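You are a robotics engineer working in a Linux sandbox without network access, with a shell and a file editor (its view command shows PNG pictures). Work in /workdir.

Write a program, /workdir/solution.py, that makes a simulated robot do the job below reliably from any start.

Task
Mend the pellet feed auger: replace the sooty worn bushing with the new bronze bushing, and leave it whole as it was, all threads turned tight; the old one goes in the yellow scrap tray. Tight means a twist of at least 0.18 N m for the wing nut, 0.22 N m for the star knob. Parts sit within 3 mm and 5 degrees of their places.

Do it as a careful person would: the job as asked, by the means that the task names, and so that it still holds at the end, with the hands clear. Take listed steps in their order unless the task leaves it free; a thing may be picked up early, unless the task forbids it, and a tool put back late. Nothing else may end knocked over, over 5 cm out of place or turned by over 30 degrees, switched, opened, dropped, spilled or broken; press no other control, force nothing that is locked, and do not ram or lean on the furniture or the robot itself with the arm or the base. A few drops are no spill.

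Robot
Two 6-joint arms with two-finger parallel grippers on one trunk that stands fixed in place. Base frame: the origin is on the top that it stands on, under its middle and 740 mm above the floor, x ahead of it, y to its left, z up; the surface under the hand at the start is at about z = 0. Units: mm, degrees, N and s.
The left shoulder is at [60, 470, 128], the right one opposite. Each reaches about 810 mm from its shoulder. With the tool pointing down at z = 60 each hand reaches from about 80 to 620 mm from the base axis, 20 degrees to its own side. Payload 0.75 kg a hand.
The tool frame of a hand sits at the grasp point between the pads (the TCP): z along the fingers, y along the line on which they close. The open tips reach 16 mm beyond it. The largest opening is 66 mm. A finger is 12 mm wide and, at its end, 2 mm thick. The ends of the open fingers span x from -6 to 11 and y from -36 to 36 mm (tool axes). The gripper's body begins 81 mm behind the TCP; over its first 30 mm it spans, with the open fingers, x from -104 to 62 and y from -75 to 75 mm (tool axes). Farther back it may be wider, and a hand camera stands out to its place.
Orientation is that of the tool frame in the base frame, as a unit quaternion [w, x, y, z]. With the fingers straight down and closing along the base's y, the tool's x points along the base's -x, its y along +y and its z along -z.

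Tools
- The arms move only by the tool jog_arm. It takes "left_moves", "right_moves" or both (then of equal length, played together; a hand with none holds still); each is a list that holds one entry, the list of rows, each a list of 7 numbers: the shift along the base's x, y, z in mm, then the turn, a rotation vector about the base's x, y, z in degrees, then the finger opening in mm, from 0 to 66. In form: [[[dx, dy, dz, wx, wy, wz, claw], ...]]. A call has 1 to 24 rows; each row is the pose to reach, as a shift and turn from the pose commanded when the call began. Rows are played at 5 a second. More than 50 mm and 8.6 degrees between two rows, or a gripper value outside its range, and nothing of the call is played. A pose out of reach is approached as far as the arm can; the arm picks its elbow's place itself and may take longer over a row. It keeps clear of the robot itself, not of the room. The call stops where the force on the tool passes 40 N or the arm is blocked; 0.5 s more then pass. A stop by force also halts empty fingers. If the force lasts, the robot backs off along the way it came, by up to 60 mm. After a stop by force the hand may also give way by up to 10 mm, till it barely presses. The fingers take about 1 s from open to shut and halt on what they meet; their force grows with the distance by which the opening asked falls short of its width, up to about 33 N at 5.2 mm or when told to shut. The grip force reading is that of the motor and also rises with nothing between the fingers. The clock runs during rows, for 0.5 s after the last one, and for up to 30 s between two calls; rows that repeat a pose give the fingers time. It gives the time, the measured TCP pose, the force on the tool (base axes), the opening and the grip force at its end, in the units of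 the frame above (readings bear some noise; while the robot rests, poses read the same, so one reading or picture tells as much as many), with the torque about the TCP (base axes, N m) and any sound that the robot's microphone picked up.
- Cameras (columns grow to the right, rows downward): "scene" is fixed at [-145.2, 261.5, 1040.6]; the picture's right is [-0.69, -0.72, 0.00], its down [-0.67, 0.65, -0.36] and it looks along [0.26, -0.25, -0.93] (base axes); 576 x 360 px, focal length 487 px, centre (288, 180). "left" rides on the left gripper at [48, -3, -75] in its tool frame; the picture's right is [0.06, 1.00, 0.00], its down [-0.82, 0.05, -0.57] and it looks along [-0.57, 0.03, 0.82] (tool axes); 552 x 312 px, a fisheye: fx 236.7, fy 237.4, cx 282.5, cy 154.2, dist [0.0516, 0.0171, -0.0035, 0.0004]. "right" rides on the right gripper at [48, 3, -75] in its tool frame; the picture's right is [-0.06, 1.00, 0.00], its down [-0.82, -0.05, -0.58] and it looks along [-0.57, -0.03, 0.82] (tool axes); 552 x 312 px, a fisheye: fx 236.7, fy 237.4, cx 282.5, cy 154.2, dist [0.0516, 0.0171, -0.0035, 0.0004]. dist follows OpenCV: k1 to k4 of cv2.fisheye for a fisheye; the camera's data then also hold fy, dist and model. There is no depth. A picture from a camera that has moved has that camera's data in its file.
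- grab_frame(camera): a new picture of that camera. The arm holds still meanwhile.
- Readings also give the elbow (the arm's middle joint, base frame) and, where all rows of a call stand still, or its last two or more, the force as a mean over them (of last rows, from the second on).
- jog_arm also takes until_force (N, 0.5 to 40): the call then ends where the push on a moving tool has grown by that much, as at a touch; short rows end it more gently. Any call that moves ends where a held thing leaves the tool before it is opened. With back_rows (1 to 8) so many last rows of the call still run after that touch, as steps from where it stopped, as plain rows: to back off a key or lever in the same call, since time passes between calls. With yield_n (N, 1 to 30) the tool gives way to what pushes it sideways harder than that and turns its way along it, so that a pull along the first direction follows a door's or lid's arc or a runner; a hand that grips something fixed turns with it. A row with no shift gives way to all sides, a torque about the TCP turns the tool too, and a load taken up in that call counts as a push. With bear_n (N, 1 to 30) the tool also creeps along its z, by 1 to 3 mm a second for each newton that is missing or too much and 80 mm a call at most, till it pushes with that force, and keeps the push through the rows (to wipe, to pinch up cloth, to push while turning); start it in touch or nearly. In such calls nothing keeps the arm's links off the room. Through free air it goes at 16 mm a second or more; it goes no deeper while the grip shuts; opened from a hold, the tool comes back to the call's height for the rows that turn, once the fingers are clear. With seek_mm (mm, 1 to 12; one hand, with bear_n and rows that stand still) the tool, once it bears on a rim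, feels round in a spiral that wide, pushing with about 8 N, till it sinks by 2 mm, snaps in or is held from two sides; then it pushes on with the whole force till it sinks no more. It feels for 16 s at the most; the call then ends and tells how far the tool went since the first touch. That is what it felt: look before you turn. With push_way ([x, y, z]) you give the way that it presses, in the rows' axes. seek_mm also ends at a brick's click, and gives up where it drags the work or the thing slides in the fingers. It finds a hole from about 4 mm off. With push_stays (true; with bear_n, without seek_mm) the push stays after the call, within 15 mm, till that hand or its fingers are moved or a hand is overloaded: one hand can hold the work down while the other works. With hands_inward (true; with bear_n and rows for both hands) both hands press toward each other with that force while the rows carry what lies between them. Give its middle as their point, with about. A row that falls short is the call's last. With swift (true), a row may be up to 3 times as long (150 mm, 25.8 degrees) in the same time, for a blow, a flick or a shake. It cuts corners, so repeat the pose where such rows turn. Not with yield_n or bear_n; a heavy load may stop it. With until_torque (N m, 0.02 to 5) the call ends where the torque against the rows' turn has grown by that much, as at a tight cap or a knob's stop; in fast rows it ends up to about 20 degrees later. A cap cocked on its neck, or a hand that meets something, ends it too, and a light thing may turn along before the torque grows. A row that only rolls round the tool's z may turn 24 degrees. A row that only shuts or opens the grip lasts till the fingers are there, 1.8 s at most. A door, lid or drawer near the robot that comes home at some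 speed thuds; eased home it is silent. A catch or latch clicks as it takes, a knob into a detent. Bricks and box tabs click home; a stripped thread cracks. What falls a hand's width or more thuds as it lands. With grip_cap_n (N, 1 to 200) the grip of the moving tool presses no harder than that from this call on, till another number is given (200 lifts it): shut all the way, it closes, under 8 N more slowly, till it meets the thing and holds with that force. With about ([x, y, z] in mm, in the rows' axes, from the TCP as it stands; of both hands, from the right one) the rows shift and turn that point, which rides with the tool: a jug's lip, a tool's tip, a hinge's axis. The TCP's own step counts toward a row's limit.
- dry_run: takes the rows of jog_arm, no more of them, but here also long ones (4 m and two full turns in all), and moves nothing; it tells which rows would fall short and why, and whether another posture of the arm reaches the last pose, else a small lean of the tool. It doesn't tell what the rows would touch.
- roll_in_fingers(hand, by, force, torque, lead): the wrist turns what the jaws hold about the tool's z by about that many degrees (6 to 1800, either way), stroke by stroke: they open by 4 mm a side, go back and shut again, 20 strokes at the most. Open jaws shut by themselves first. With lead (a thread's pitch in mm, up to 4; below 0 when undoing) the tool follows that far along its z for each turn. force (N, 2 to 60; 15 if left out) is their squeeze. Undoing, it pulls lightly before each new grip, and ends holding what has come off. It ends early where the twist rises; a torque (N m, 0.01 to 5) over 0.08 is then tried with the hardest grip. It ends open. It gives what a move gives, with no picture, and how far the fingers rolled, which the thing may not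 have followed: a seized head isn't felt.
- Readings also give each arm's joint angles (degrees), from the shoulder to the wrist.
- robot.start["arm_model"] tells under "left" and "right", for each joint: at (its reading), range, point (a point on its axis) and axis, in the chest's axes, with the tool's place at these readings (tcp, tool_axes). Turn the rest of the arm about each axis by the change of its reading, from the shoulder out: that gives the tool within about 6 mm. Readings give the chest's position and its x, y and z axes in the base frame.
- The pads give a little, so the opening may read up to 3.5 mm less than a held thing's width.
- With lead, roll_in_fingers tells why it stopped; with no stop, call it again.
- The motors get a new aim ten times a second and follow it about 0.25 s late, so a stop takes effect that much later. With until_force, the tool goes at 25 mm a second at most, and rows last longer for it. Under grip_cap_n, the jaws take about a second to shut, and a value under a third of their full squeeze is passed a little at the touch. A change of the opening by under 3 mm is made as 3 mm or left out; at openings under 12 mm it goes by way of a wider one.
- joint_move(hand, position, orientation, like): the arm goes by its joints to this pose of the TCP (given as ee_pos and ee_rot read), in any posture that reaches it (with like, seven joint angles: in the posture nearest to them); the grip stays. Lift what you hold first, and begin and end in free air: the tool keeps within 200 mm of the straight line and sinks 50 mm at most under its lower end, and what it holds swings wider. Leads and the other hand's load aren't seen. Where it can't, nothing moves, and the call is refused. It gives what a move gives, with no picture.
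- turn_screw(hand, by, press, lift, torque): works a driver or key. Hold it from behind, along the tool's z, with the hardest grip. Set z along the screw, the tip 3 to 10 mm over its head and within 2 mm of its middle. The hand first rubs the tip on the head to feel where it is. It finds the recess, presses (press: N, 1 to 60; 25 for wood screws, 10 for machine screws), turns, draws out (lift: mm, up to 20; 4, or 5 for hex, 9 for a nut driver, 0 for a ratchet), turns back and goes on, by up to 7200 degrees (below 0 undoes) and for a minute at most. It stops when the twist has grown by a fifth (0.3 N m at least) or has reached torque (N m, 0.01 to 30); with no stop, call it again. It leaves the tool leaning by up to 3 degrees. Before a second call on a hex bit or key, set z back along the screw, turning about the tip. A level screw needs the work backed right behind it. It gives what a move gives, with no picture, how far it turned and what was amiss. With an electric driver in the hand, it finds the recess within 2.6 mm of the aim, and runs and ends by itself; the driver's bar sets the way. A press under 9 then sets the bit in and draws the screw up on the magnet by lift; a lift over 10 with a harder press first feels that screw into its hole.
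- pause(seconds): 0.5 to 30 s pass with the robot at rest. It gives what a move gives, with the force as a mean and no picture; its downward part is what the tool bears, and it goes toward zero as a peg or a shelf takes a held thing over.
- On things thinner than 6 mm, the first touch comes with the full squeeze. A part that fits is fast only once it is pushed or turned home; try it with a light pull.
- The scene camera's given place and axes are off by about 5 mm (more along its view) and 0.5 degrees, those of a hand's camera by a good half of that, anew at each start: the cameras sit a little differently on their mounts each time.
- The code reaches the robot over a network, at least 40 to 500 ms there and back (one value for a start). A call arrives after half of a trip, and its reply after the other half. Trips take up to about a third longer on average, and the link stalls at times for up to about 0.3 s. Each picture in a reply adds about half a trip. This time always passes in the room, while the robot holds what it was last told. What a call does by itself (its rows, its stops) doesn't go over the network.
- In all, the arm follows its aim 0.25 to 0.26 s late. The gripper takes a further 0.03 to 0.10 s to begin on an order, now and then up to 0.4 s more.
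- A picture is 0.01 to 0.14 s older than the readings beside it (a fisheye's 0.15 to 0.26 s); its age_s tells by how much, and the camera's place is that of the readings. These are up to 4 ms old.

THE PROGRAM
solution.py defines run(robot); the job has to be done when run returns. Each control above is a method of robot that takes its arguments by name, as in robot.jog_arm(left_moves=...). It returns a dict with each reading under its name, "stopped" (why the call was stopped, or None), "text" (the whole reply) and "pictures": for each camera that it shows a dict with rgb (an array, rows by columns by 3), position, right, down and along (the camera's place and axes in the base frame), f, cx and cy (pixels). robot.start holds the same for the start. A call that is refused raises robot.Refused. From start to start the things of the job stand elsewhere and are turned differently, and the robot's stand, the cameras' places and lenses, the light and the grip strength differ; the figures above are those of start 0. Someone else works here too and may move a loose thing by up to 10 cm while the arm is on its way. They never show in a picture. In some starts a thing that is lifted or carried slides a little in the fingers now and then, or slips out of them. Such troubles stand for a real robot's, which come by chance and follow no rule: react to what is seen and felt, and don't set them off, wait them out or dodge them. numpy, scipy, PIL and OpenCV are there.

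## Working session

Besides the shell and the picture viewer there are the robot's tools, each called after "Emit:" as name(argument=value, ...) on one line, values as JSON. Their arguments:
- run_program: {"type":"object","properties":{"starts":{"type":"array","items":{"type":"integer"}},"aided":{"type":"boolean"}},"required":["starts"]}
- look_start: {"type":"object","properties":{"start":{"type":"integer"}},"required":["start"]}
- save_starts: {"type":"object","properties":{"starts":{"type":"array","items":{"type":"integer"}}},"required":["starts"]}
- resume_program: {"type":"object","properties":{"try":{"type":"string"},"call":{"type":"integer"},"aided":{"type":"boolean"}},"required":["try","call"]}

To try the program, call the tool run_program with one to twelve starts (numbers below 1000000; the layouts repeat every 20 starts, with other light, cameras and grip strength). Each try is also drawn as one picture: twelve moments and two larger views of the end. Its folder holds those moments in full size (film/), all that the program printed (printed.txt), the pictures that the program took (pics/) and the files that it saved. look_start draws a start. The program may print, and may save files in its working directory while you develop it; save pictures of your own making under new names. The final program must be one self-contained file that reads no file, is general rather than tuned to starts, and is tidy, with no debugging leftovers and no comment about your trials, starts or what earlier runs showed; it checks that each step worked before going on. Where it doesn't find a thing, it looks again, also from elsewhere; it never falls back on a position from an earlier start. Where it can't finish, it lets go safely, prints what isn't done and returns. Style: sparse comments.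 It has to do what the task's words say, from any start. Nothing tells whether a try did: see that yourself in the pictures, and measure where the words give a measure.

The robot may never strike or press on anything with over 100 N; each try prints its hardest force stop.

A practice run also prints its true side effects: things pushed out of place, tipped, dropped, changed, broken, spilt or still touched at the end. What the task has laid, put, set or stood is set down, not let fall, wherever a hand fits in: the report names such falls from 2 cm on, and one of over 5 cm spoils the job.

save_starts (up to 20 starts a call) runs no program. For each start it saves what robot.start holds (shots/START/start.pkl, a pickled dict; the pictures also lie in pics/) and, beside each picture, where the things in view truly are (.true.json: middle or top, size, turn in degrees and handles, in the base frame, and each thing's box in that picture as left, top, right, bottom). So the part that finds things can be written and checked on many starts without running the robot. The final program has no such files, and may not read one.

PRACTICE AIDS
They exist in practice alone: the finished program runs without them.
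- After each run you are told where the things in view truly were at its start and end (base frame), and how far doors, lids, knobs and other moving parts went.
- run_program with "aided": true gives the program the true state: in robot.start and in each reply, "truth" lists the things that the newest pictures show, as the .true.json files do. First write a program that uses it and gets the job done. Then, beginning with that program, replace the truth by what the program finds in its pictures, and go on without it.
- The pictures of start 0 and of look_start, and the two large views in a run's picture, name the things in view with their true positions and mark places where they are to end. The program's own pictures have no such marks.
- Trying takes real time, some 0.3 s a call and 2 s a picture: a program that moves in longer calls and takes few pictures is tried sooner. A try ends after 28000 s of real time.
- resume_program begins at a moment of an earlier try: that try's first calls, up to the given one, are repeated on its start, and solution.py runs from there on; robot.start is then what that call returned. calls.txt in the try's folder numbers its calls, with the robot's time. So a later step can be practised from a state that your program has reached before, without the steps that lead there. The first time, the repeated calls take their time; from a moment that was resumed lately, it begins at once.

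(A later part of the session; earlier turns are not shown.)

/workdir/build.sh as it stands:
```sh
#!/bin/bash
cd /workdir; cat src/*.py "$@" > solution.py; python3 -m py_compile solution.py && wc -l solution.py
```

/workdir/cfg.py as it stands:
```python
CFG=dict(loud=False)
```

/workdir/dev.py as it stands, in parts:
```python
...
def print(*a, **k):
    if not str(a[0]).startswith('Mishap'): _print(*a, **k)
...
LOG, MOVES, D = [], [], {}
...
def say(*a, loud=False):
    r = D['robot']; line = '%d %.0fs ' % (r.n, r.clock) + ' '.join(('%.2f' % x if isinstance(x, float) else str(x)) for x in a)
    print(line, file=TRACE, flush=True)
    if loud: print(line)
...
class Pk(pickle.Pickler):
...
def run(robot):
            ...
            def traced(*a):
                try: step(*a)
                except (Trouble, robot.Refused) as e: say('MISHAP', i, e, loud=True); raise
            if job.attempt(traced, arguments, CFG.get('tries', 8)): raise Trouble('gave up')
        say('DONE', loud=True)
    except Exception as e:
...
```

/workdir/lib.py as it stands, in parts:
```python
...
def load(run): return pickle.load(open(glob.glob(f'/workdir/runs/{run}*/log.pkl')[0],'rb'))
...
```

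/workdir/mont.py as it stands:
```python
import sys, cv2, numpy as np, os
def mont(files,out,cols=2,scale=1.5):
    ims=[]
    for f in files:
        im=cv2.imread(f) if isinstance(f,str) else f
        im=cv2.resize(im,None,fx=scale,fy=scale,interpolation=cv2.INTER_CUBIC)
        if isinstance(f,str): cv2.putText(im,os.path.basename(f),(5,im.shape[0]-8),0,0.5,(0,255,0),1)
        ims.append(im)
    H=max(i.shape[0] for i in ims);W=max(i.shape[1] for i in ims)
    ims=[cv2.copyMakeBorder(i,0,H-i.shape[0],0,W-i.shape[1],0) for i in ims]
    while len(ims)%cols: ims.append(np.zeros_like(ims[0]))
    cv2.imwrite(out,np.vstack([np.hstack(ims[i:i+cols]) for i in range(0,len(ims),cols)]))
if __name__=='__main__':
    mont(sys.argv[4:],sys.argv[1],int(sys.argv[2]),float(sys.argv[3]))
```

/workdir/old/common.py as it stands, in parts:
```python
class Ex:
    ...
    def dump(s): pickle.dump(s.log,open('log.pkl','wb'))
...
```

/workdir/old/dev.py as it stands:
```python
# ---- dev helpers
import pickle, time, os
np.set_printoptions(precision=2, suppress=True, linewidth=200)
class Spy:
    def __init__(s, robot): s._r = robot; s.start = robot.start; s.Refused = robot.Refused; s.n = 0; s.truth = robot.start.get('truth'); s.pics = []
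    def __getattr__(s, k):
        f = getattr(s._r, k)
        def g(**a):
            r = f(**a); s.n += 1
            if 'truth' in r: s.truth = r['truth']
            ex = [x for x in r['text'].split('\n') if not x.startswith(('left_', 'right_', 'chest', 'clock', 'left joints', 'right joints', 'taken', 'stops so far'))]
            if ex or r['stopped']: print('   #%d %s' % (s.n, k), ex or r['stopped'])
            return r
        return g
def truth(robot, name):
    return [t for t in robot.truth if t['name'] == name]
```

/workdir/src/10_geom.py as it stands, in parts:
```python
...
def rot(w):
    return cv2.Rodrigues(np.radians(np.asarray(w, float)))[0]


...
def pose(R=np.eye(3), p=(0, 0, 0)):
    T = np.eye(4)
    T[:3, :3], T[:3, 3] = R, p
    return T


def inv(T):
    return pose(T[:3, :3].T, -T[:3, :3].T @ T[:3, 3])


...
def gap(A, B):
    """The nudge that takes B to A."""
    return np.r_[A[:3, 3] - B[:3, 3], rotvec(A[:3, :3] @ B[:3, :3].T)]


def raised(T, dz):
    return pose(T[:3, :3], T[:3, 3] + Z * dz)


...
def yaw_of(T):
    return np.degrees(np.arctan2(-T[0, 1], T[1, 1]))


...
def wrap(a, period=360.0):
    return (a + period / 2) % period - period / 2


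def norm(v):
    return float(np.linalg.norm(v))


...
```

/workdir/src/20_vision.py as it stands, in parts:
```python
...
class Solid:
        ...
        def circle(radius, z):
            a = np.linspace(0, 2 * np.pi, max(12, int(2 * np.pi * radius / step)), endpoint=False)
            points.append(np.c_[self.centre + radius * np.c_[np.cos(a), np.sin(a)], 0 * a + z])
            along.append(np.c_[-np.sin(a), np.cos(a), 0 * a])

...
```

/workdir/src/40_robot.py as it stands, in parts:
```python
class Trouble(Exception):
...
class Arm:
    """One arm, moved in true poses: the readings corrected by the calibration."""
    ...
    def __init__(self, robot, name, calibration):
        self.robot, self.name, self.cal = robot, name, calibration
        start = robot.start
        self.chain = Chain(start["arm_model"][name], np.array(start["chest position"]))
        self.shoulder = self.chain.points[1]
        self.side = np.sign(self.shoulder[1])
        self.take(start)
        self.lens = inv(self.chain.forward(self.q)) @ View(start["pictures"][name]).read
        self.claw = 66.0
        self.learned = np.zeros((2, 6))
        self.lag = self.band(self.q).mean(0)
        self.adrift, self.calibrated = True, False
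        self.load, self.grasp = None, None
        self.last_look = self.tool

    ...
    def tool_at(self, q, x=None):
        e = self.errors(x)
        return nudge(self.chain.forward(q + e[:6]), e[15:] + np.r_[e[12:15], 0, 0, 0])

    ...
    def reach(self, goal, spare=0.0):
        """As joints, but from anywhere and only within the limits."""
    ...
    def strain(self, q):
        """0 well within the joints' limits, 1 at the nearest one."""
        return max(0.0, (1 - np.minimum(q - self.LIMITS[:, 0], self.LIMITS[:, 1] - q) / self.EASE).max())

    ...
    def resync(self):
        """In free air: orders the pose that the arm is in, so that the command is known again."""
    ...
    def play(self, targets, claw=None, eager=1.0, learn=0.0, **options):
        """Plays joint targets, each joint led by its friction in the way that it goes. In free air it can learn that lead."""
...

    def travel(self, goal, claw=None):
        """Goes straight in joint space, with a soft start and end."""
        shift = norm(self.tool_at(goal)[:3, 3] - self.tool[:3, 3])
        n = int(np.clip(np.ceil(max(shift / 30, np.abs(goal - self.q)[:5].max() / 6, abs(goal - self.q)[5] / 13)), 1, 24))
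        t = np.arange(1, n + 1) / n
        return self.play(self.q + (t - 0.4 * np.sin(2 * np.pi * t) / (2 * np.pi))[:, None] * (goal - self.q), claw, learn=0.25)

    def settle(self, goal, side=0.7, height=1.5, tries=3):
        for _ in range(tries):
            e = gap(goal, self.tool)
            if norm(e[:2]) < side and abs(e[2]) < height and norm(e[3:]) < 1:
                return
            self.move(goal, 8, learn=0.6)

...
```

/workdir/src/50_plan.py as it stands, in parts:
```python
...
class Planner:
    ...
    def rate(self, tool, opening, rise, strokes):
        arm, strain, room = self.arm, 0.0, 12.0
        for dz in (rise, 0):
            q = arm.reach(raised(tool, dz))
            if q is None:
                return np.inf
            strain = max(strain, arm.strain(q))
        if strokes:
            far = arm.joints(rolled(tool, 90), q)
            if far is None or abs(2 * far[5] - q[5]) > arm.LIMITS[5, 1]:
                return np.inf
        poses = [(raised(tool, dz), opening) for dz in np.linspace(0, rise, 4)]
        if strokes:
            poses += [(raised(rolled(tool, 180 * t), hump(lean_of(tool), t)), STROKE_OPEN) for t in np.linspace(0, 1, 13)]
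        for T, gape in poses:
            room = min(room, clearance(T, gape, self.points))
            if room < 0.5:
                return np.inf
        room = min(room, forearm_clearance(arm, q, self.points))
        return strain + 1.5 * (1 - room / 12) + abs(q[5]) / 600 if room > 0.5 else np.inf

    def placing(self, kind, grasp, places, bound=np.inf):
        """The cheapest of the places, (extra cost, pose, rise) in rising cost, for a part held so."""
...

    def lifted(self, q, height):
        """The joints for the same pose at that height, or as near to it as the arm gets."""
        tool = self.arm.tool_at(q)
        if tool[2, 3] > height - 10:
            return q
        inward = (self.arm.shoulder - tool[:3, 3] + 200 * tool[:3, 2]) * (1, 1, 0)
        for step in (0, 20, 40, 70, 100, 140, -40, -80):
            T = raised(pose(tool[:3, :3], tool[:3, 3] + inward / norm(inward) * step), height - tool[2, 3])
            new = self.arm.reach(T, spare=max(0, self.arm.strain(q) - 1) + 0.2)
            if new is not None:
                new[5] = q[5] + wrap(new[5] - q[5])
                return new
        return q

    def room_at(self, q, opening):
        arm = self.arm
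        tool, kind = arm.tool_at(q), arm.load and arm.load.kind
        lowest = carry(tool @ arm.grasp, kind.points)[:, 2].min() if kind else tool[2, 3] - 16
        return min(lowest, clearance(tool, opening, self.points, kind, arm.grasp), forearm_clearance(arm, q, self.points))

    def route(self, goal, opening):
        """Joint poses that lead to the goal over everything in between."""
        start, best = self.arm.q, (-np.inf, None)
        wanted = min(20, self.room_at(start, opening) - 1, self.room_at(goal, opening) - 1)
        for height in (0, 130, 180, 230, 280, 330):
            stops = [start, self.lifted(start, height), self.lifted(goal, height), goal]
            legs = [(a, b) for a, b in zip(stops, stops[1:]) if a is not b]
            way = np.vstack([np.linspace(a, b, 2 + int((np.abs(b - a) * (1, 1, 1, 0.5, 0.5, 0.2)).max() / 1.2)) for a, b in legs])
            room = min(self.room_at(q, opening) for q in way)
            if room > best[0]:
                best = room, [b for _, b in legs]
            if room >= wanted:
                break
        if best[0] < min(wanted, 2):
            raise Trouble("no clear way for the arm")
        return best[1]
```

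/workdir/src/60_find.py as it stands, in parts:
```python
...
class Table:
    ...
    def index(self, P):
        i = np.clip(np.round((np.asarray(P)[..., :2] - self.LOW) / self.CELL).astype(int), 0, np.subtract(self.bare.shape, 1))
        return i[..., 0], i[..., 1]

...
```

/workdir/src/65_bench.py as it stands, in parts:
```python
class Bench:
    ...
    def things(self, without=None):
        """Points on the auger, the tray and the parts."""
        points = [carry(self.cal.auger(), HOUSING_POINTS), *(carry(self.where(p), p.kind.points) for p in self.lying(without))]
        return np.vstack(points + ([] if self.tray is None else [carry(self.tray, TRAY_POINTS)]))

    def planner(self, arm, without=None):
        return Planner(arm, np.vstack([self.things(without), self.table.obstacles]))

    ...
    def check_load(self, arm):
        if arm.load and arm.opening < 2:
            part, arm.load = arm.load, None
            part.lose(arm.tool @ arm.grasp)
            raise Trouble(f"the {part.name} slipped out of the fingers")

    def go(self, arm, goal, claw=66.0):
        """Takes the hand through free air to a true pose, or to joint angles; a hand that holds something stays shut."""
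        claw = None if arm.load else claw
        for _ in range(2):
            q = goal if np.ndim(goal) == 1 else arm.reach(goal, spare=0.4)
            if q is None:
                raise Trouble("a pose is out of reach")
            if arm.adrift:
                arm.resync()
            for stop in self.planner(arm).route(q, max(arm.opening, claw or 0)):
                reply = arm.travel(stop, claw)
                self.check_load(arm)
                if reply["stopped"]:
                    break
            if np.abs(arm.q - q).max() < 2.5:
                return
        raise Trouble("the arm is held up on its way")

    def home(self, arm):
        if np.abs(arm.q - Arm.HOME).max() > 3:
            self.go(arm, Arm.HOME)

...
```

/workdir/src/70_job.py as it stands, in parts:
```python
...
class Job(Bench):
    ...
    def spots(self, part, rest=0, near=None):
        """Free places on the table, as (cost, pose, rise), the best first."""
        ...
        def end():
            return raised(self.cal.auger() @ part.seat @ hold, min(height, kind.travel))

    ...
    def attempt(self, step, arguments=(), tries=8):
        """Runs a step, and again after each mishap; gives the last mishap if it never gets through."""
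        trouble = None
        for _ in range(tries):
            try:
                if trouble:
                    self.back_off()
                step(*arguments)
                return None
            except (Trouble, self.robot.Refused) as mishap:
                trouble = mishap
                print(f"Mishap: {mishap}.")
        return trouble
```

View /workdir/runs/023_start40/film.png

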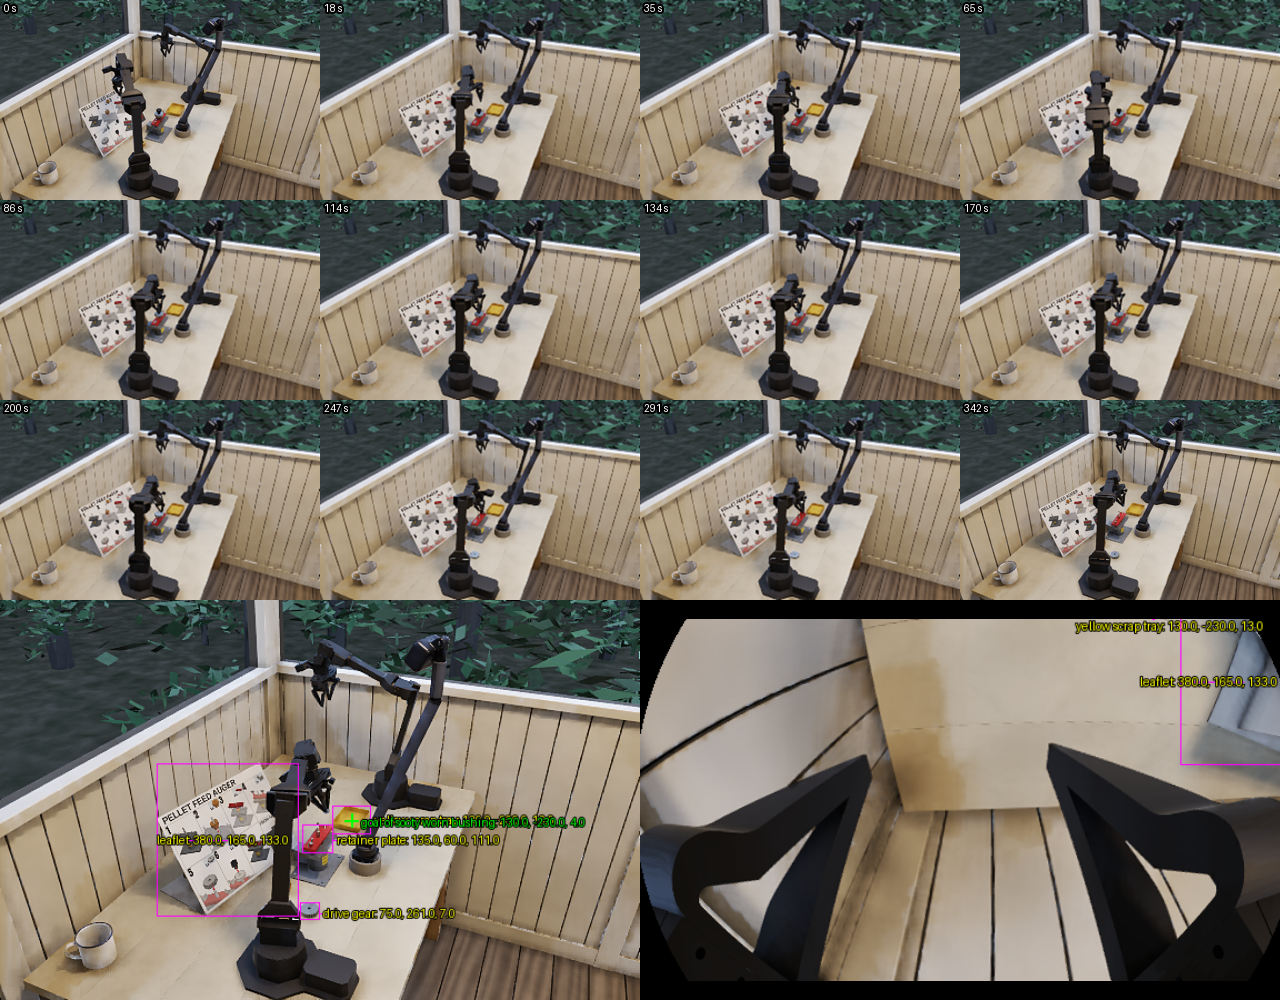

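```bash
cd /workdir && cat >> lib.py <<'EOF'
class FakeRobot:
    class Refused(Exception): pass
class _Unpk(pickle.Unpickler):
    def persistent_load(s, k): return FakeRobot() if k == 'ROBOT' else globals()[k]
    def find_class(s, m, n): return globals()[n] if n in globals() and 'numpy' not in m else super().find_class(m, n)
def ck(run, name):
    return _Unpk(open(glob.glob(f'/workdir/runs/{run}*/{name}.pkl')[0], 'rb')).load()[0]
EOF
python3 - <<'EOF'
import re
s=open('/workdir/dev.py').read()
s=s.replace("except (Trouble, robot.Refused) as e: say('MISHAP', i, e, loud=True); raise","except (Trouble, robot.Refused) as e:\n                    key = (D['robot'].n, str(e)); say('MISHAP', i, e, loud=key != D.get('said')); D['said'] = key\n                    Pk(open('mis_%d.pkl' % D['robot'].n, 'wb')).dump((job, D['robot'].n)); raise")
open('/workdir/dev.py','w').write(s)
EOF
cat > /tmp/a.py <<'EOF'
exec(open('/workdir/lib.py').read())
job=ck('023','ck_3');L=load('023');M=pickle.load(open('/workdir/runs/023_start40/moves.pkl','rb'))
arm=job.arm;arm.q=M[-1][3];arm.opening=12.2;part=job.nuts[1];arm.load=part;part.pose=None;part.pinned=False
arm.grasp=L[20]['grasp']
pl=job.planner(arm);sp=job.spots(part)
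c,place=pl.placing(part.kind,arm.grasp,sp);print(c,place[:3,3],yaw_of(place))
q=arm.reach(raised(place@inv(arm.grasp),35),spare=.4);print(arm.q,q)
print(pl.room_at(arm.q,12.2),pl.room_at(q,12.2))
for h in (0,130,180,230,280,330):
    st=[arm.q,pl.lifted(arm.q,h),pl.lifted(q,h),q]
    print(h,[arm.tool_at(s)[:3,3] for s in st])
    for a,b in zip(st,st[1:]):
        if a is not b: print('   ',np.array([pl.room_at(x,12.2) for x in np.linspace(a,b,14)]).round(0))
EOF
python3 /tmp/a.py
```

```text
0.796900133364868 [240. 280.   0.] 180.0
[72.53 26.31 62.87 18.05 96.28 71.87] [  58.91  -13.45  142.35  -21.86   44.6  -107.19]
35.66607805754933 32.000075987750535
0 [array([144.71,   3.43, 183.85]), array([144.71,   3.43, 183.85]), array([236.29, 280.  ,  55.11]), array([236.29, 280.  ,  55.11])]
    [ 36.  26.  17.  12.   8.   9.  10.  -5. -16. -18. -13.  -5.   7.  32.]
130 [array([144.71,   3.43, 183.85]), array([144.71,   3.43, 183.85]), array([236.29, 280.  , 130.  ]), array([236.29, 280.  ,  55.11])]
    [36. 27. 14. 14. 22. 25. 20.  9.  3.  2. -1. -5.  5. 17.]
    [17. 16. 17. 19. 18. 18. 19. 21. 23. 25. 27. 29. 31. 32.]
180 [array([144.71,   3.43, 183.85]), array([144.71,   3.43, 183.85]), array([236.29, 280.  , 180.  ]), array([236.29, 280.  ,  55.11])]
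    [36. 27. 14. 14. 23. 31. 24. 17. 13. 13.  5.  5.  8. 14.]
    [14. 15. 14. 15. 12. 14. 12. 15. 15. 17. 21. 25. 29. 32.]
230 [array([144.71,   3.43, 183.85]), array([144.71,   3.43, 230.  ]), array([236.29, 280.  , 230.  ]), array([236.29, 280.  ,  55.11])]
    [36. 39. 43. 46. 46. 46. 48. 48. 48. 48. 48. 48. 48. 47.]
    [47. 47. 41. 39. 40. 49. 50. 46. 41. 42. 34. 31. 34. 37.]
    [37. 24. 10.  4.  7. 10. 10.  9.  8. 11. 15. 21. 27. 32.]
280 [array([144.71,   3.43, 183.85]), array([144.71,   3.43, 280.  ]), array([236.29, 280.  , 280.  ]), array([236.29, 280.  ,  55.11])]
    [36. 44. 48. 50. 53. 53. 54. 54. 60. 67. 72. 74. 78. 80.]
    [80. 65. 60. 67. 84. 93. 84. 79. 64. 54. 47. 36. 34. 39.]
    [39. 34. 30. 31. 14. -3.  1.  4.  5.  4.  7. 16. 25. 32.]
330 [array([144.71,   3.43, 183.85]), array([132.72,  41.6 , 330.  ]), array([236.29, 280.  , 330.  ]), array([236.29, 280.  ,  55.11])]
    [36. 45. 46. 45. 47. 58. 69. 77. 81. 81. 86. 86. 88. 89.]
    [ 89.  82.  93. 107. 121. 126. 114.  88.  78.  67.  60.  51.  44.  40.]
    [40. 31. 25. 21. 23. 24.  3. -7. -2.  1.  4. 10. 22. 32.]
```

```bash
cd /workdir && python3 - <<'EOF'
s=open('src/50_plan.py').read()
a=s.index('    def lifted(self, q, height):');b=s.index('    def room_at(self')
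s=s[:a]+s[b:]
a=s.index('    def route(self, goal, opening):')
s=s[:a]+'''    def ascent(self, q, opening):
        """Joint poses, with their heights, that lead up from q, sidestepping where the arm or the room asks for it."""
        arm, way = self.arm, []
        while True:
            tool = arm.tool_at(q)
            way.append((tool[2, 3], q))
            inward = (arm.shoulder - tool[:3, 3] + 200 * tool[:3, 2]) * (1, 1, 0)
            best = -np.inf, None
            for step, turn in [(0, 0), *((step, turn) for step in (18, 36) for turn in (0, 60, -60, 120, -120, 180))]:
                if tool[2, 3] > 310 or best[0] > 20 - step / 6:
                    break
                new = arm.reach(pose(tool[:3, :3], tool[:3, 3] + rot(Z * turn) @ inward / norm(inward) * step + Z * 40),
                                spare=max(0, arm.strain(q) - 1) + 0.2)
                if new is not None:
                    new[5] = q[5] + wrap(new[5] - q[5])
                    best = max(best, (min(21, self.room_at(new, opening)) - step / 6, new), key=lambda option: option[0])
            q = best[1]
            if q is None:
                return way

    def room_along(self, way, opening):
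        steps = (np.linspace(a, b, 2 + int((np.abs(b - a) * (1, 1, 1, 0.5, 0.5, 0.2)).max() / 1.2)) for a, b in zip(way, way[1:]))
        return min(self.room_at(q, opening) for step in steps for q in step)

    def route(self, goal, opening):
        """Legs, each a list of joint poses, that lead to the goal over everything in between."""
        start = self.arm.q
        wanted = min(20, self.room_at(start, opening) - 1, self.room_at(goal, opening) - 1)
        best = self.room_along([start, goal], opening), [[goal]]
        ascents = [] if best[0] >= wanted else [self.ascent(q, opening) for q in (start, goal)]
        for height, via in [*((height, []) for height in range(130, 331, 40)), (250, [Arm.HOME]), (330, [Arm.HOME])]:
            if best[0] >= wanted:
                break
            up, down = ([q for i, (z, q) in enumerate(way) if not i or z < height + 20] for way in ascents)
            room = self.room_along(up + via + down[::-1], opening)
            if room > best[0] + 1:
                best = room, [leg for leg in (up[1:], via, down[-1:], down[-2::-1]) if leg]
        if best[0] < min(wanted, 2):
            raise Trouble("no clear way for the arm")
        return best[1]


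'''
s=s.replace('''        arm, strain, room = self.arm, 0.0, 12.0
''','''        arm, strain, room = self.arm, 0.0, 12.0
        if any(norm(d[:3]) < 45 and norm(d[3:]) < 25 for d in (gap(raised(tool, rise), T) for T in arm.shunned)):
            return np.inf
''')
open('src/50_plan.py','w').write(s)
s=open('src/40_robot.py').read()
a=s.index('    def travel(self, goal');b=s.index('    def settle(')
s=s[:a]+'''    def travel(self, way, claw=None):
        """Goes through these joint poses, with a soft start and end."""
        way = np.vstack([self.q, way])
        shifts = np.linalg.norm(np.diff([self.tool_at(q)[:3, 3] for q in way], axis=0), axis=1)
        rows = np.r_[0, np.cumsum(np.maximum(shifts / 30, (np.abs(np.diff(way, axis=0)) / (6, 6, 6, 6, 6, 13)).max(1)) + 1e-6)]
        t = np.linspace(0, 1, int(np.clip(np.ceil(rows[-1]), 1, 24)) + 1)[1:]
        t = (t - 0.4 * np.sin(2 * np.pi * t) / (2 * np.pi)) * rows[-1]
        return self.play(np.transpose([np.interp(t, rows, joint) for joint in way.T]), claw, learn=0.25)

'''+s[b:]
s=s.replace("        self.load, self.grasp = None, None\n","        self.load, self.grasp, self.shunned = None, None, []\n")
open('src/40_robot.py','w').write(s)
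s=open('src/65_bench.py').read()
a=s.index('        claw = None if arm.load else claw');b=s.index('    def home(')
s=s[:a]+'''        claw = None if arm.load else claw
        q = goal if np.ndim(goal) == 1 else arm.reach(goal, spare=0.4)
        for _ in range(0 if q is None else 2):
            if arm.adrift:
                arm.resync()
            for leg in self.planner(arm).route(q, max(arm.opening, claw or 0)):
                reply = arm.travel(leg, claw)
                self.check_load(arm)
                if reply["stopped"]:
                    break
            if np.abs(arm.q - q).max() < 2.5:
                return
        arm.shunned.append(goal if q is None else arm.tool_at(q))
        raise Trouble("the arm finds no way to a pose")

'''+s[b:]
open('src/65_bench.py','w').write(s)
s=open('src/50_plan.py').read()
s=s.replace('''        if best[0] < min(wanted, 2):
            raise Trouble("no clear way for the arm")
        return best[1]
''','''        return best[1] if best[0] >= min(wanted, 2) else []
''').replace('that lead to the goal over everything in between."""','that lead to the goal over everything in between; none if there is no way."""')
open('src/50_plan.py','w').write(s)
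s=open('src/70_job.py').read()
s=s.replace('''        trouble = None
        for _ in range(tries):
''','''        trouble = None
        for arm in self.arms:
            arm.shunned = []
        for _ in range(tries):
''')
open('src/70_job.py','w').write(s)
EOF
cat > /tmp/a.py <<'EOF'
exec(open('/workdir/lib.py').read())
import time
job=ck('023','ck_3');L=load('023');M=pickle.load(open('/workdir/runs/023_start40/moves.pkl','rb'))
for a in job.arms: a.shunned=[]
arm=job.arm;arm.q=M[-1][3];arm.opening=12.2;part=job.nuts[1];arm.load=part;part.pose=None;part.pinned=False
arm.grasp=L[20]['grasp']
pl=job.planner(arm);sp=job.spots(part)
c,place=pl.placing(part.kind,arm.grasp,sp);print(c,place[:3,3],yaw_of(place))
q=arm.reach(raised(place@inv(arm.grasp),35),spare=.4);print(arm.q,q)
t=time.time();r=pl.route(q,12.2);print(time.time()-t)
for leg in r: print([arm.tool_at(s)[:3,3].round() for s in leg])
print(pl.room_along([arm.q]+sum(r,[]),12.2))
O=job.table.obstacles
im=np.zeros((300,300,3),np.uint8)
im=np.zeros((680,1200,3),np.uint8)
b=cv2.resize(job.table.bare.astype(np.uint8)*90,(1200,680),interpolation=0);im[:]=b[...,None]
for p in O: cv2.circle(im,(int(p[1]+600),int(p[0]+40)),2,(0,int(p[2]*.9),255),-1)
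for p in job.things()[::3]: cv2.circle(im,(int(p[1]+600),int(p[0]+40)),1,(255,100,0),-1)
cv2.circle(im,(int(place[1,3]+600),int(place[0,3]+40)),8,(0,255,0),2)
cv2.imwrite('/tmp/m.png',im[::-1,::-1])
EOF
python3 /tmp/a.py
```

```text
0.796900133364868 [240. 280.   0.] 180.0
[72.53 26.31 62.87 18.05 96.28 71.87] [  58.91  -13.45  142.35  -21.86   44.6  -107.19]
1.680830478668213
[array([145.,   3., 224.])]
[array([227., 295., 215.])]
[array([227., 295., 175.]), array([236., 280., 135.]), array([236., 280.,  95.]), array([236., 280.,  55.])]
15.54939089960584
```

View /tmp/m.png

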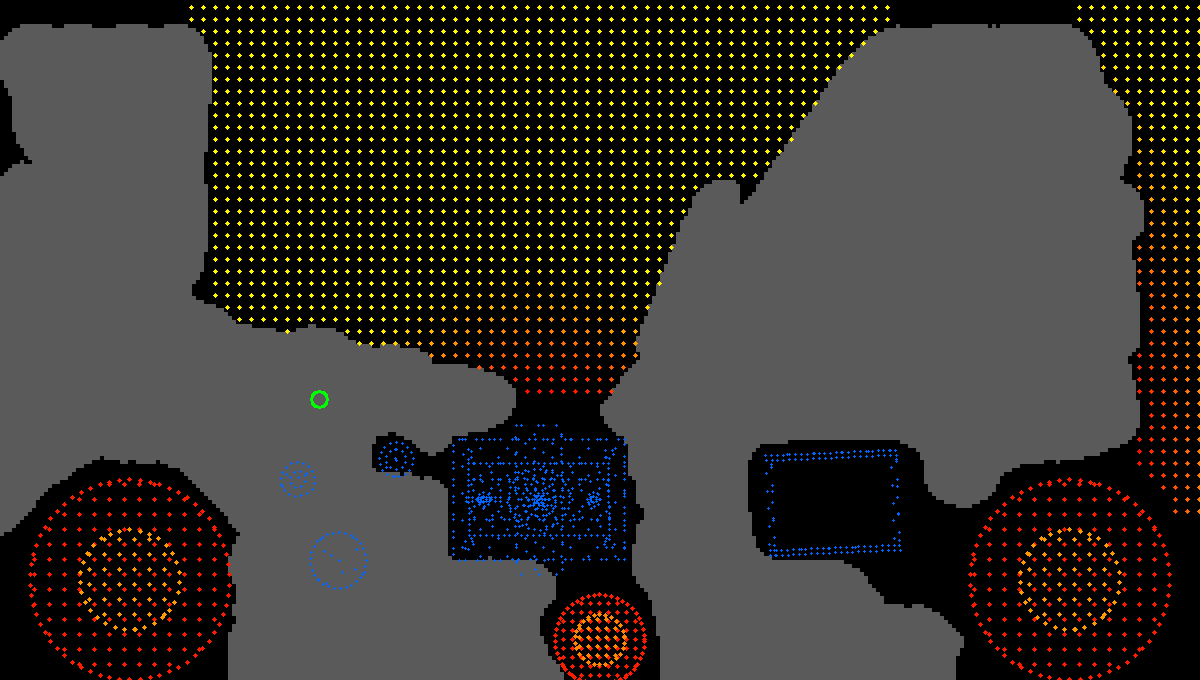

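```bash
cd /workdir && echo "CFG=dict(resume=('023_start40',3))" > cfg.py && ./build.sh dev.py; sed -n 120,124p runs/023_start40/calls.txt | cut -c1-150
```

```text
1765 solution.py
120 222.0 s jog_arm
121 223.3 s pause
122 223.6 s grab_frame
123 227.7 s jog_arm
124 230.9 s jog_arm
```

Emit:
resume_program(try="023_start40", call=122, aided=true)

```text
start 40: the program ran to its end; ended at 1265 s after 543 calls; force stops 0; side effects: none; picture: runs/024_start40/film.png
truly, at the start (base frame, mm): new bronze bushing middle [176.0, 203.0, 12.0], turned 128.0 degrees; retainer plate middle [135.0, 60.0, 111.0], turned -90.0 degrees; drive gear middle [135.0, 60.0, 143.0], turned -90.0 degrees; wing nut middle [135.0, 115.0, 126.0], turned -90.0 degrees; wing nut middle [135.0, 5.0, 126.0], turned -90.0 degrees; star knob middle [135.0, 60.0, 164.0], turned -90.0 degrees; yellow scrap tray inside top [130.0, -230.0, 4.0], turned -90.0 degrees; leaflet middle [380.0, 165.0, 133.0], turned -102.0 degrees; yellow scrap tray middle [130.0, -230.0, 13.0], turned -90.0 degrees
truly, at the end (base frame, mm): retainer plate middle [135.0, 59.0, 111.0], turned -90.0 degrees; drive gear middle [135.0, 59.0, 143.0], turned -90.0 degrees; wing nut middle [135.0, 115.0, 126.0], turned -27.0 degrees; star knob middle [135.0, 60.0, 164.0], turned 37.0 degrees; sooty worn bushing middle [147.0, -219.0, 16.0], turned -118.0 degrees; yellow scrap tray inside top [130.0, -230.0, 4.0], turned -90.0 degrees; enamel mug middle [500.0, 640.0, 40.0], turned 50.0 degrees; leaflet middle [380.0, 165.0, 133.0], turned -102.0 degrees
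264 505s MISHAP 5 the arm finds no way to a pose
363 687s MISHAP 9 the arm finds no way to a pose
474 904s MISHAP 10 no way to bring the second wing nut to its seat
577 1099s MISHAP 11 the drive gear does not go down
664 1264s DONE
real 583 s, cpu 64 s
```

```bash
cd /workdir && grep -v -e '    mv' -e 'shut .* nut 12' -e 'shut star knob 29' runs/024_start40/trace.txt | cut -c1-200 | sed 's/  */ /g' | head -150
```

```text
122 224s STEP 3 take off the second wing nut
127 233s pic 0 auger True 1.00 194 corr [ 0.2 -0.2 -0.2 -0. -0. -0. ] at [144.7 6.9 170.5] y-90 t18
127 233s pic 0 part second wing nut [140.6 6.2 116.1] y90 t0 moved [ 0. 0.2 0.1 0. -0. -15.5] n 12 share 0.88 [([135.0, 115.0, 126.0], -90.0, 0), ([135.0, 5.0, 126.0], -90.0, 0)]
130 238s shut second wing nut 14.10
174 332s pic 1 held second wing nut [-3.3 -0.1 21.1] y20 t18 moved [-0.6 -0.1 0.8 -7. 0.1 20.1] n 3 share 0.94 [([135.0, 115.0, 126.0], -90.0, 0), ([135.0, 5.0, 176.0], -22.0, 3)]
179 342s pic 2 held second wing nut [-3.6 -0.2 21. ] y21 t18 moved [-0.3 -0. -0.1 0.1 -0.2 0.6] n 3 share 0.80 [([234.0, 283.0, 43.0], -151.0, 3)]
185 351s pic 3 part second wing nut [240.1 281.8 -0.5] y-150 t0 moved [ 0.9 0.8 -0.5 0.1 0. -14.7] n 12 share 0.79 [([236.0, 281.0, 10.0], -151.0, 0)]
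185 351s STEP 4 take off the first wing nut
189 360s pic 4 auger True 0.98 483 corr [ 0.1 0.7 -0.3 -0. 0. 0. ] at [141.8 116.9 170.5] y-90 t6
189 360s pic 4 part first wing nut [140. 116.3 115.5] y90 t0 moved [ 0. 0.2 -0.5 0. -0. -15.1] n 12 share 0.89 [([135.0, 115.0, 126.0], -90.0, 0), ([236.0, 281.0, 10.0], -151.0, 0)]
240 463s pic 5 held first wing nut [-1.6 -0.1 19.9] y-21 t4 moved [ -0.8 -0.1 0. 1.5 2.1 -21.5] n 3 share 0.84 [([137.0, 113.0, 175.0], 37.0, 6)]
245 473s pic 6 held first wing nut [-1.4 0. 19.7] y-22 t2 moved [ 0.2 0.1 -0.1 -0.2 1.5 -0.2] n 3 share 0.78 [([216.0, 362.0, 44.0], 0.0, 5), ([236.0, 281.0, 10.0], -151.0, 0)]
252 483s pic 7 part first wing nut [218.9 360.9 -0.2] y1 t0 moved [ -0.3 0.5 -0.2 0.1 0. -14.5] n 12 share 0.88 [([215.0, 360.0, 10.0], 1.0, 0)]
252 483s STEP 5 take off the retainer plate
258 496s pic 8 auger True 0.99 384 corr [-0.1 0.1 -0.4 0. -0. 0.1] at [140.6 67.7 159. ] y90 t30
258 496s pic 8 part retainer plate [140.2 61.3 106.2] y90 t0 moved [-0. 0.1 0.2 -0.1 0. -0. ] n 1 share 1.00 [([135.0, 60.0, 111.0], -90.0, 0)]
261 501s shut retainer plate 39.50
264 505s pic 9 held retainer plate [-3.5 0.1 18.2] y-0 t30 moved [-0.1 0.1 0.5 0.1 -0.1 -0.1] n 1 share 0.92 [([136.0, 60.0, 178.0], -90.0, 0)]
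264 505s MISHAP 5 the arm finds no way to a pose
270 522s pic 10 held retainer plate [-3.3 0.1 18.1] y-0 t30 moved [ 0.1 -0. -0.2 0.1 0.1 0.1] n 1 share 0.93 [([257.0, 480.0, 40.0], -90.0, 0)]
276 531s pic 11 part retainer plate [260. 481. -0.3] y90 t0 moved [ 0.6 0.3 -0.3 -0. 0.1 -0.2] n 1 share 1.00 [([257.0, 479.0, 5.0], -90.0, 0)]
276 531s STEP 6 put the worn bushing in the tray
282 548s pic 12 auger True 0.97 238 corr [ 0.1 0. 0. -0. -0. 0. ] at [140.4 70. 147.6] y90 t42
282 548s pic 12 part worn bushing [140.2 61.6 83.1] y90 t0 moved [ 0.1 0.4 1.1 -0. 0. -0. ] n 1 share 0.84 [([135.0, 60.0, 94.0], -90.0, 0)]
284 552s shut worn bushing 33.10
287 557s pic 13 held worn bushing [-15.3 0. 28.6] y0 t41 moved [-0.3 0.1 1.2 -0. 0.9 -0.3] n 1 share 0.97 [([135.0, 60.0, 184.0], -90.0, 0)]
291 564s pic 14 held worn bushing [-15.3 0.1 28.9] y-0 t41 moved [-0.1 0. 0.4 -0. 0.4 -0.2] n 1 share 1.00 [([145.0, -217.0, 60.0], -118.0, 1)]
297 574s pic 15 part worn bushing [ 152.5 -218. 4.1] y63 t0 moved [ 0.3 0.5 0.1 -0. 0. -0. ] n 1 share 1.00 [([147.0, -219.0, 16.0], -118.0, 0)]
297 574s STEP 7 fit the new bushing
302 587s pic 16 part new bushing [180.1 204.5 -0.1] y0 t0 moved [-0.2 0.9 -0.3 0.1 0. 0. ] n 1 share 0.92 [([176.0, 203.0, 12.0], 128.0, 0)]
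307 594s shut new bushing 31.20
310 598s pic 17 held new bushing [-7. -0.1 29.8] y75 t14 moved [-1.3 -0.2 -2.9 -0.3 -2.2 -0.6] n 1 share 0.36 [([180.0, 205.0, 47.0], 137.0, 0)]
310 598s pic 17 held new bushing [-8.3 -0.1 32. ] y75 t12 moved [ 4.6 -0.2 0.5 -0.1 9.1 -0.1] n 18 share 0.94 [([180.0, 205.0, 47.0], 137.0, 0)]
314 604s pic 18 auger True 0.98 346 corr [-0.1 0.2 -0.1 0. -0. -0. ] at [135.7 59.8 208. ] y-0 t12
314 604s pic 18 held new bushing [-8.4 -0.2 31.6] y75 t13 moved [-0.1 -0.1 -0.4 0.1 -1.1 0.1] n 1 share 0.98 [([132.0, 58.0, 187.0], 61.0, 0)]
322 617s MISS at [array([-4. , -0.9])] next [0. 0.]
333 631s pic 19 auger True 1.00 228 corr [ 0.1 0. -0.2 -0. -0. 0. ] at [140.8 59.6 147.4] y1 t13
333 631s pic 19 part new bushing [140.4 61. 82.1] y-75 t0 moved [ 0.2 -0.1 0.1 0. -0. 0. ] n 1 share 1.00 [([135.0, 60.0, 94.0], 69.0, 0)]
333 631s STEP 8 fit the retainer plate
338 646s pic 20 part retainer plate [260.4 481.1 -0.3] y90 t0 moved [ 0.3 0.1 -0. 0. -0. -0. ] n 1 share 0.99 [([257.0, 479.0, 5.0], -90.0, 0)]
340 650s shut retainer plate 39.50
343 653s pic 21 held retainer plate [-3.3 0.1 17.4] y-0 t30 moved [ 0.3 0.1 0.5 0.2 -0.2 -0. ] n 1 share 0.93 [([259.0, 479.0, 40.0], -90.0, 0)]
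348 666s pic 22 auger True 0.97 77 corr [ 0.1 -0.1 0.1 -0. -0. 0. ] at [140.7 64.9 191.5] y89 t30
348 666s pic 22 held retainer plate [-3.8 0.2 17.6] y-0 t30 moved [-0.5 0. 0.2 -0.2 0.1 -0.1] n 1 share 0.89 [([135.0, 58.0, 180.0], -91.0, 1)]
363 687s pic 23 auger True 0.96 384 corr [ 0.1 0.3 -0.3 -0. 0.1 0.1] at [140. 66.5 161. ] y90 t30
363 687s pic 23 part retainer plate [140. 60.6 106. ] y90 t0 moved [-0.1 -0.5 0. -0.1 0. -0.2] n 1 share 1.00 [([135.0, 59.0, 111.0], -90.0, 0)]
363 687s STEP 9 fit the first wing nut
363 687s MISHAP 9 the arm finds no way to a pose
368 706s pic 24 part first wing nut [219. 361.2 -0.3] y0 t0 moved [ 0.1 0.4 -0.1 0.1 -0. -15.3] n 12 share 0.92 [([215.0, 360.0, 10.0], 1.0, 0), ([236.0, 281.0, 10.0], -151.0, 0)]
373 713s pic 25 held first wing nut [-0.4 0.1 18.6] y180 t1 moved [-0.4 0.1 -0.2 0.3 0.7 -1. ] n 3 share 0.88 [([215.0, 361.0, 45.0], 1.0, 0), ([236.0, 281.0, 10.0], -151.0, 0)]
378 722s pic 26 held first wing nut [-0.7 0. 18.7] y180 t1 moved [-0.4 -0. 0.1 0.2 0.5 0.4] n 3 share 0.84 [([215.0, 359.0, 44.0], 119.0, 1), ([236.0, 281.0, 10.0], -151.0, 0)]
385 732s pic 27 part first wing nut [219.8 360. -0.1] y119 t0 moved [ -0.5 1.2 -0.1 -0. 0. -15.9] n 12 share 0.86 [([217.0, 358.0, 10.0], 120.0, 0), ([236.0, 281.0, 10.0], -151.0, 0)]
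390 742s pic 28 part first wing nut [220.7 360. -0.5] y120 t0 moved [ 0.9 -0.1 -0.4 0. 0. -13.6] n 12 share 0.84 [([217.0, 358.0, 10.0], 120.0, 0), ([236.0, 281.0, 10.0], -151.0, 0)]
397 752s pic 29 held first wing nut [-1.3 0.1 19.5] y0 t6 moved [-0.3 0.1 -0.1 0.1 0.1 0.1] n 3 share 0.79 [([218.0, 360.0, 45.0], 120.0, 0), ([236.0, 281.0, 10.0], -151.0, 0)]
402 760s pic 30 auger True 0.75 374 corr [ 0. 0.2 -0.1 -0. -0. 0.1] at [141.2 116. 158. ] y15 t6
402 760s pic 30 held first wing nut [-1.4 0.1 19.6] y1 t6 moved [-0.1 0. 0.1 -0. -0.2 0.4] n 3 share 0.88 [([136.0, 115.0, 149.0], 14.0, 0)]
449 871s ! jog_arm ['stopped in row 3 (left hand): the torque grew by the amount asked; ']
450 872s twist 0.29 -2.73
451 873s twist 0.31 -2.76
452 874s twist 0.22 -2.28
453 875s twist 0.14 -2.27
454 876s twist 0.09 -1.96
455 877s twist 0.03 -1.55
456 878s twist 0.10 -1.91
457 879s twist 0.38 -3.43
458 880s twist 0.45 -3.99
459 881s twist 0.51 -4.55
460 882s twist 0.66 -5.30
464 887s pic 31 auger True 0.90 444 corr [ 0.2 0.4 -0.1 0. 0. 0. ] at [141.8 117.3 170. ] y-54 t6
464 887s pic 31 part first wing nut [139.7 116.5 116.3] y-27 t0 moved [-0.1 0.3 0.1 0. -0. 4.4] n 12 share 0.90 [([135.0, 115.0, 126.0], -27.0, 0), ([236.0, 281.0, 10.0], -151.0, 0)]
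464 887s STEP 10 fit the second wing nut
469 897s pic 32 part second wing nut [239.3 282.7 -0.6] y-151 t0 moved [ -0.8 0.9 -0.1 0. 0. -15.4] n 12 share 0.89 [([236.0, 281.0, 10.0], -151.0, 0)]
474 904s pic 33 held second wing nut [-1.8 0.1 19.6] y-1 t11 moved [-0.6 0.1 -0. 0.2 1.5 -1. ] n 3 share 0.81 [([235.0, 281.0, 45.0], -151.0, 0)]
474 904s MISHAP 10 no way to bring the second wing nut to its seat
477 908s pic 34 held second wing nut [-1.7 0.1 19.7] y-1 t11 moved [ 0.1 -0. 0. 0. 0. -0.3] n 3 share 0.81 [([237.0, 278.0, 46.0], 179.0, 1)]
484 918s pic 35 part second wing nut [240.4 279.4 -0.2] y-180 t0 moved [ 0.6 1. -0.2 0. -0. -14.4] n 12 share 0.80 [([236.0, 278.0, 10.0], 179.0, 0)]
487 923s pic 36 part second wing nut [240.4 279.5 -0.1] y179 t0 moved [ 0.1 0. 0.1 0. -0. -16.1] n 12 share 0.89 [([236.0, 278.0, 10.0], 179.0, 0)]
494 932s pic 37 held second wing nut [-3.9 0.1 20.3] y-0 t18 moved [-0.8 0.1 -0. 0.2 0. -0.1] n 3 share 0.85 [([237.0, 279.0, 46.0], 179.0, 0)]
499 942s pic 38 auger True 0.91 298 corr [ 0.1 -0. -0.2 -0. 0.1 0.1] at [144.8 7.5 158.9] y-0 t18
499 942s pic 38 held second wing nut [-4. 0.1 20.3] y0 t18 moved [-0.1 -0. -0. -0.3 0.2 0.5] n 3 share 0.93 [([135.0, 115.0, 126.0], -27.0, 0), ([137.0, 6.0, 148.0], 0.0, 0)]
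546 1054s ! jog_arm ['stopped in row 6 (left hand): the torque grew by the amount asked; ']
547 1055s twist 0.38 -2.87
548 1056s twist 0.47 -3.39
549 1057s twist 0.53 -3.70
550 1058s twist 0.70 -4.71
554 1063s pic 39 auger True 0.87 221 corr [ 0.2 0. -0.3 0. 0.1 0. ] at [144.7 6. 169.9] y-60 t18
554 1063s pic 39 part second wing nut [140.5 6.1 116.1] y-36 t0 moved [ 0.4 0.2 -0. 0. -0. -0.4] n 12 share 0.92 [([135.0, 115.0, 126.0], -27.0, 0), ([135.0, 5.0, 126.0], -36.0, 0)]
554 1063s STEP 11 fit the drive gear
560 1073s pic 40 part drive gear [ 79. 261.8 -1.5] y60 t0 moved [-0.1 0.3 -0.4 0. -0. 0.1] n 3 share 1.00 [([75.0, 261.0, 7.0], -120.0, 0)]
565 1081s shut drive gear 53.20
568 1084s pic 41 held drive gear [-0.7 0.3 19. ] y-60 t12 moved [ 0.3 0.3 -0.3 -0.1 0. -0.2] n 1 share 0.97 [([75.0, 260.0, 42.0], -120.0, 0)]
572 1090s pic 42 auger True 0.89 237 corr [ 0.2 -0. 0. -0. 0. 0. ] at [143.8 61.9 197.2] y30 t12
572 1090s pic 42 held drive gear [-0.7 0.3 18.9] y-60 t12 moved [ 0.1 -0. -0.1 0.1 0.1 0.1] n 1 share 0.98 [([135.0, 59.0, 186.0], -90.0, 0)]
577 1099s MISHAP 11 the drive gear does not go down
582 1104s pic 43 auger True 0.84 245 corr [0. 0.1 0. 0. 0. 0. ] at [141.2 62.3 195.4] y30 t12
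582 1104s pic 43 held drive gear [-0.8 0.2 16.2] y-60 t13 moved [-0.2 -0. -2.7 0.1 -1.3 -0. ] n 1 share 0.99 [([133.0, 60.0, 188.0], -90.0, 2)]
589 1115s pic 44 auger True 0.91 282 corr [ 0.1 0. -0. -0. 0. 0. ] at [143.5 60.5 184.9] y30 t13
589 1115s pic 44 part drive gear [140.7 60.8 134.9] y90 t0 moved [ 0.8 -0. -1.1 -0. 0.1 0.2] n 3 share 0.99 [([135.0, 59.0, 143.0], -90.0, 0)]
589 1115s STEP 12 fit the star knob
594 1126s pic 45 part star knob [160.4 302.4 -1.1] y-61 t0 moved [-0.2 0.5 -0.8 -0. -0. 0.1] n 5 share 1.00 [([157.0, 302.0, 15.0], -1.0, 0)]
600 1134s pic 46 held star knob [-4.9 0.1 31.8] y-0 t12 moved [-0.3 0.1 -0.5 0. 0. 0. ] n 1 share 1.00 [([158.0, 300.0, 50.0], -1.0, 0)]
604 1140s pic 47 auger True 0.78 346 corr [0.1 0.2 0.1 0. 0. 0. ] at [142.3 58.2 209.3] y-0 t12
604 1140s pic 47 held star knob [-5. 0.1 31.8] y0 t12 moved [-0.1 0. -0. -0. -0.1 0.3] n 1 share 0.92 [([135.0, 57.0, 192.0], 60.0, 0)]
653 1248s ! jog_arm ['stopped in row 3 (left hand): the torque grew by the amount asked; ']
654 1249s twist 0.31 -3.40
655 1250s twist 0.44 -3.98
656 1251s twist 0.50 -4.37
657 1252s twist 0.65 -5.52
661 1256s pic 48 auger True 0.93 329 corr [-0.1 0.1 -0.1 0. 0. 0. ] at [142. 62. 215.9] y-26 t12
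661 1256s pic 48 part star knob [140.1 61. 149.7] y-23 t0 moved [ 0.1 0.2 -0.7 -0. -0. -10.8] n 5 share 0.90 [([135.0, 60.0, 164.0], 37.0, 0)]
661 1256s STEP 13 clear the hands
664 1264s DONE
```

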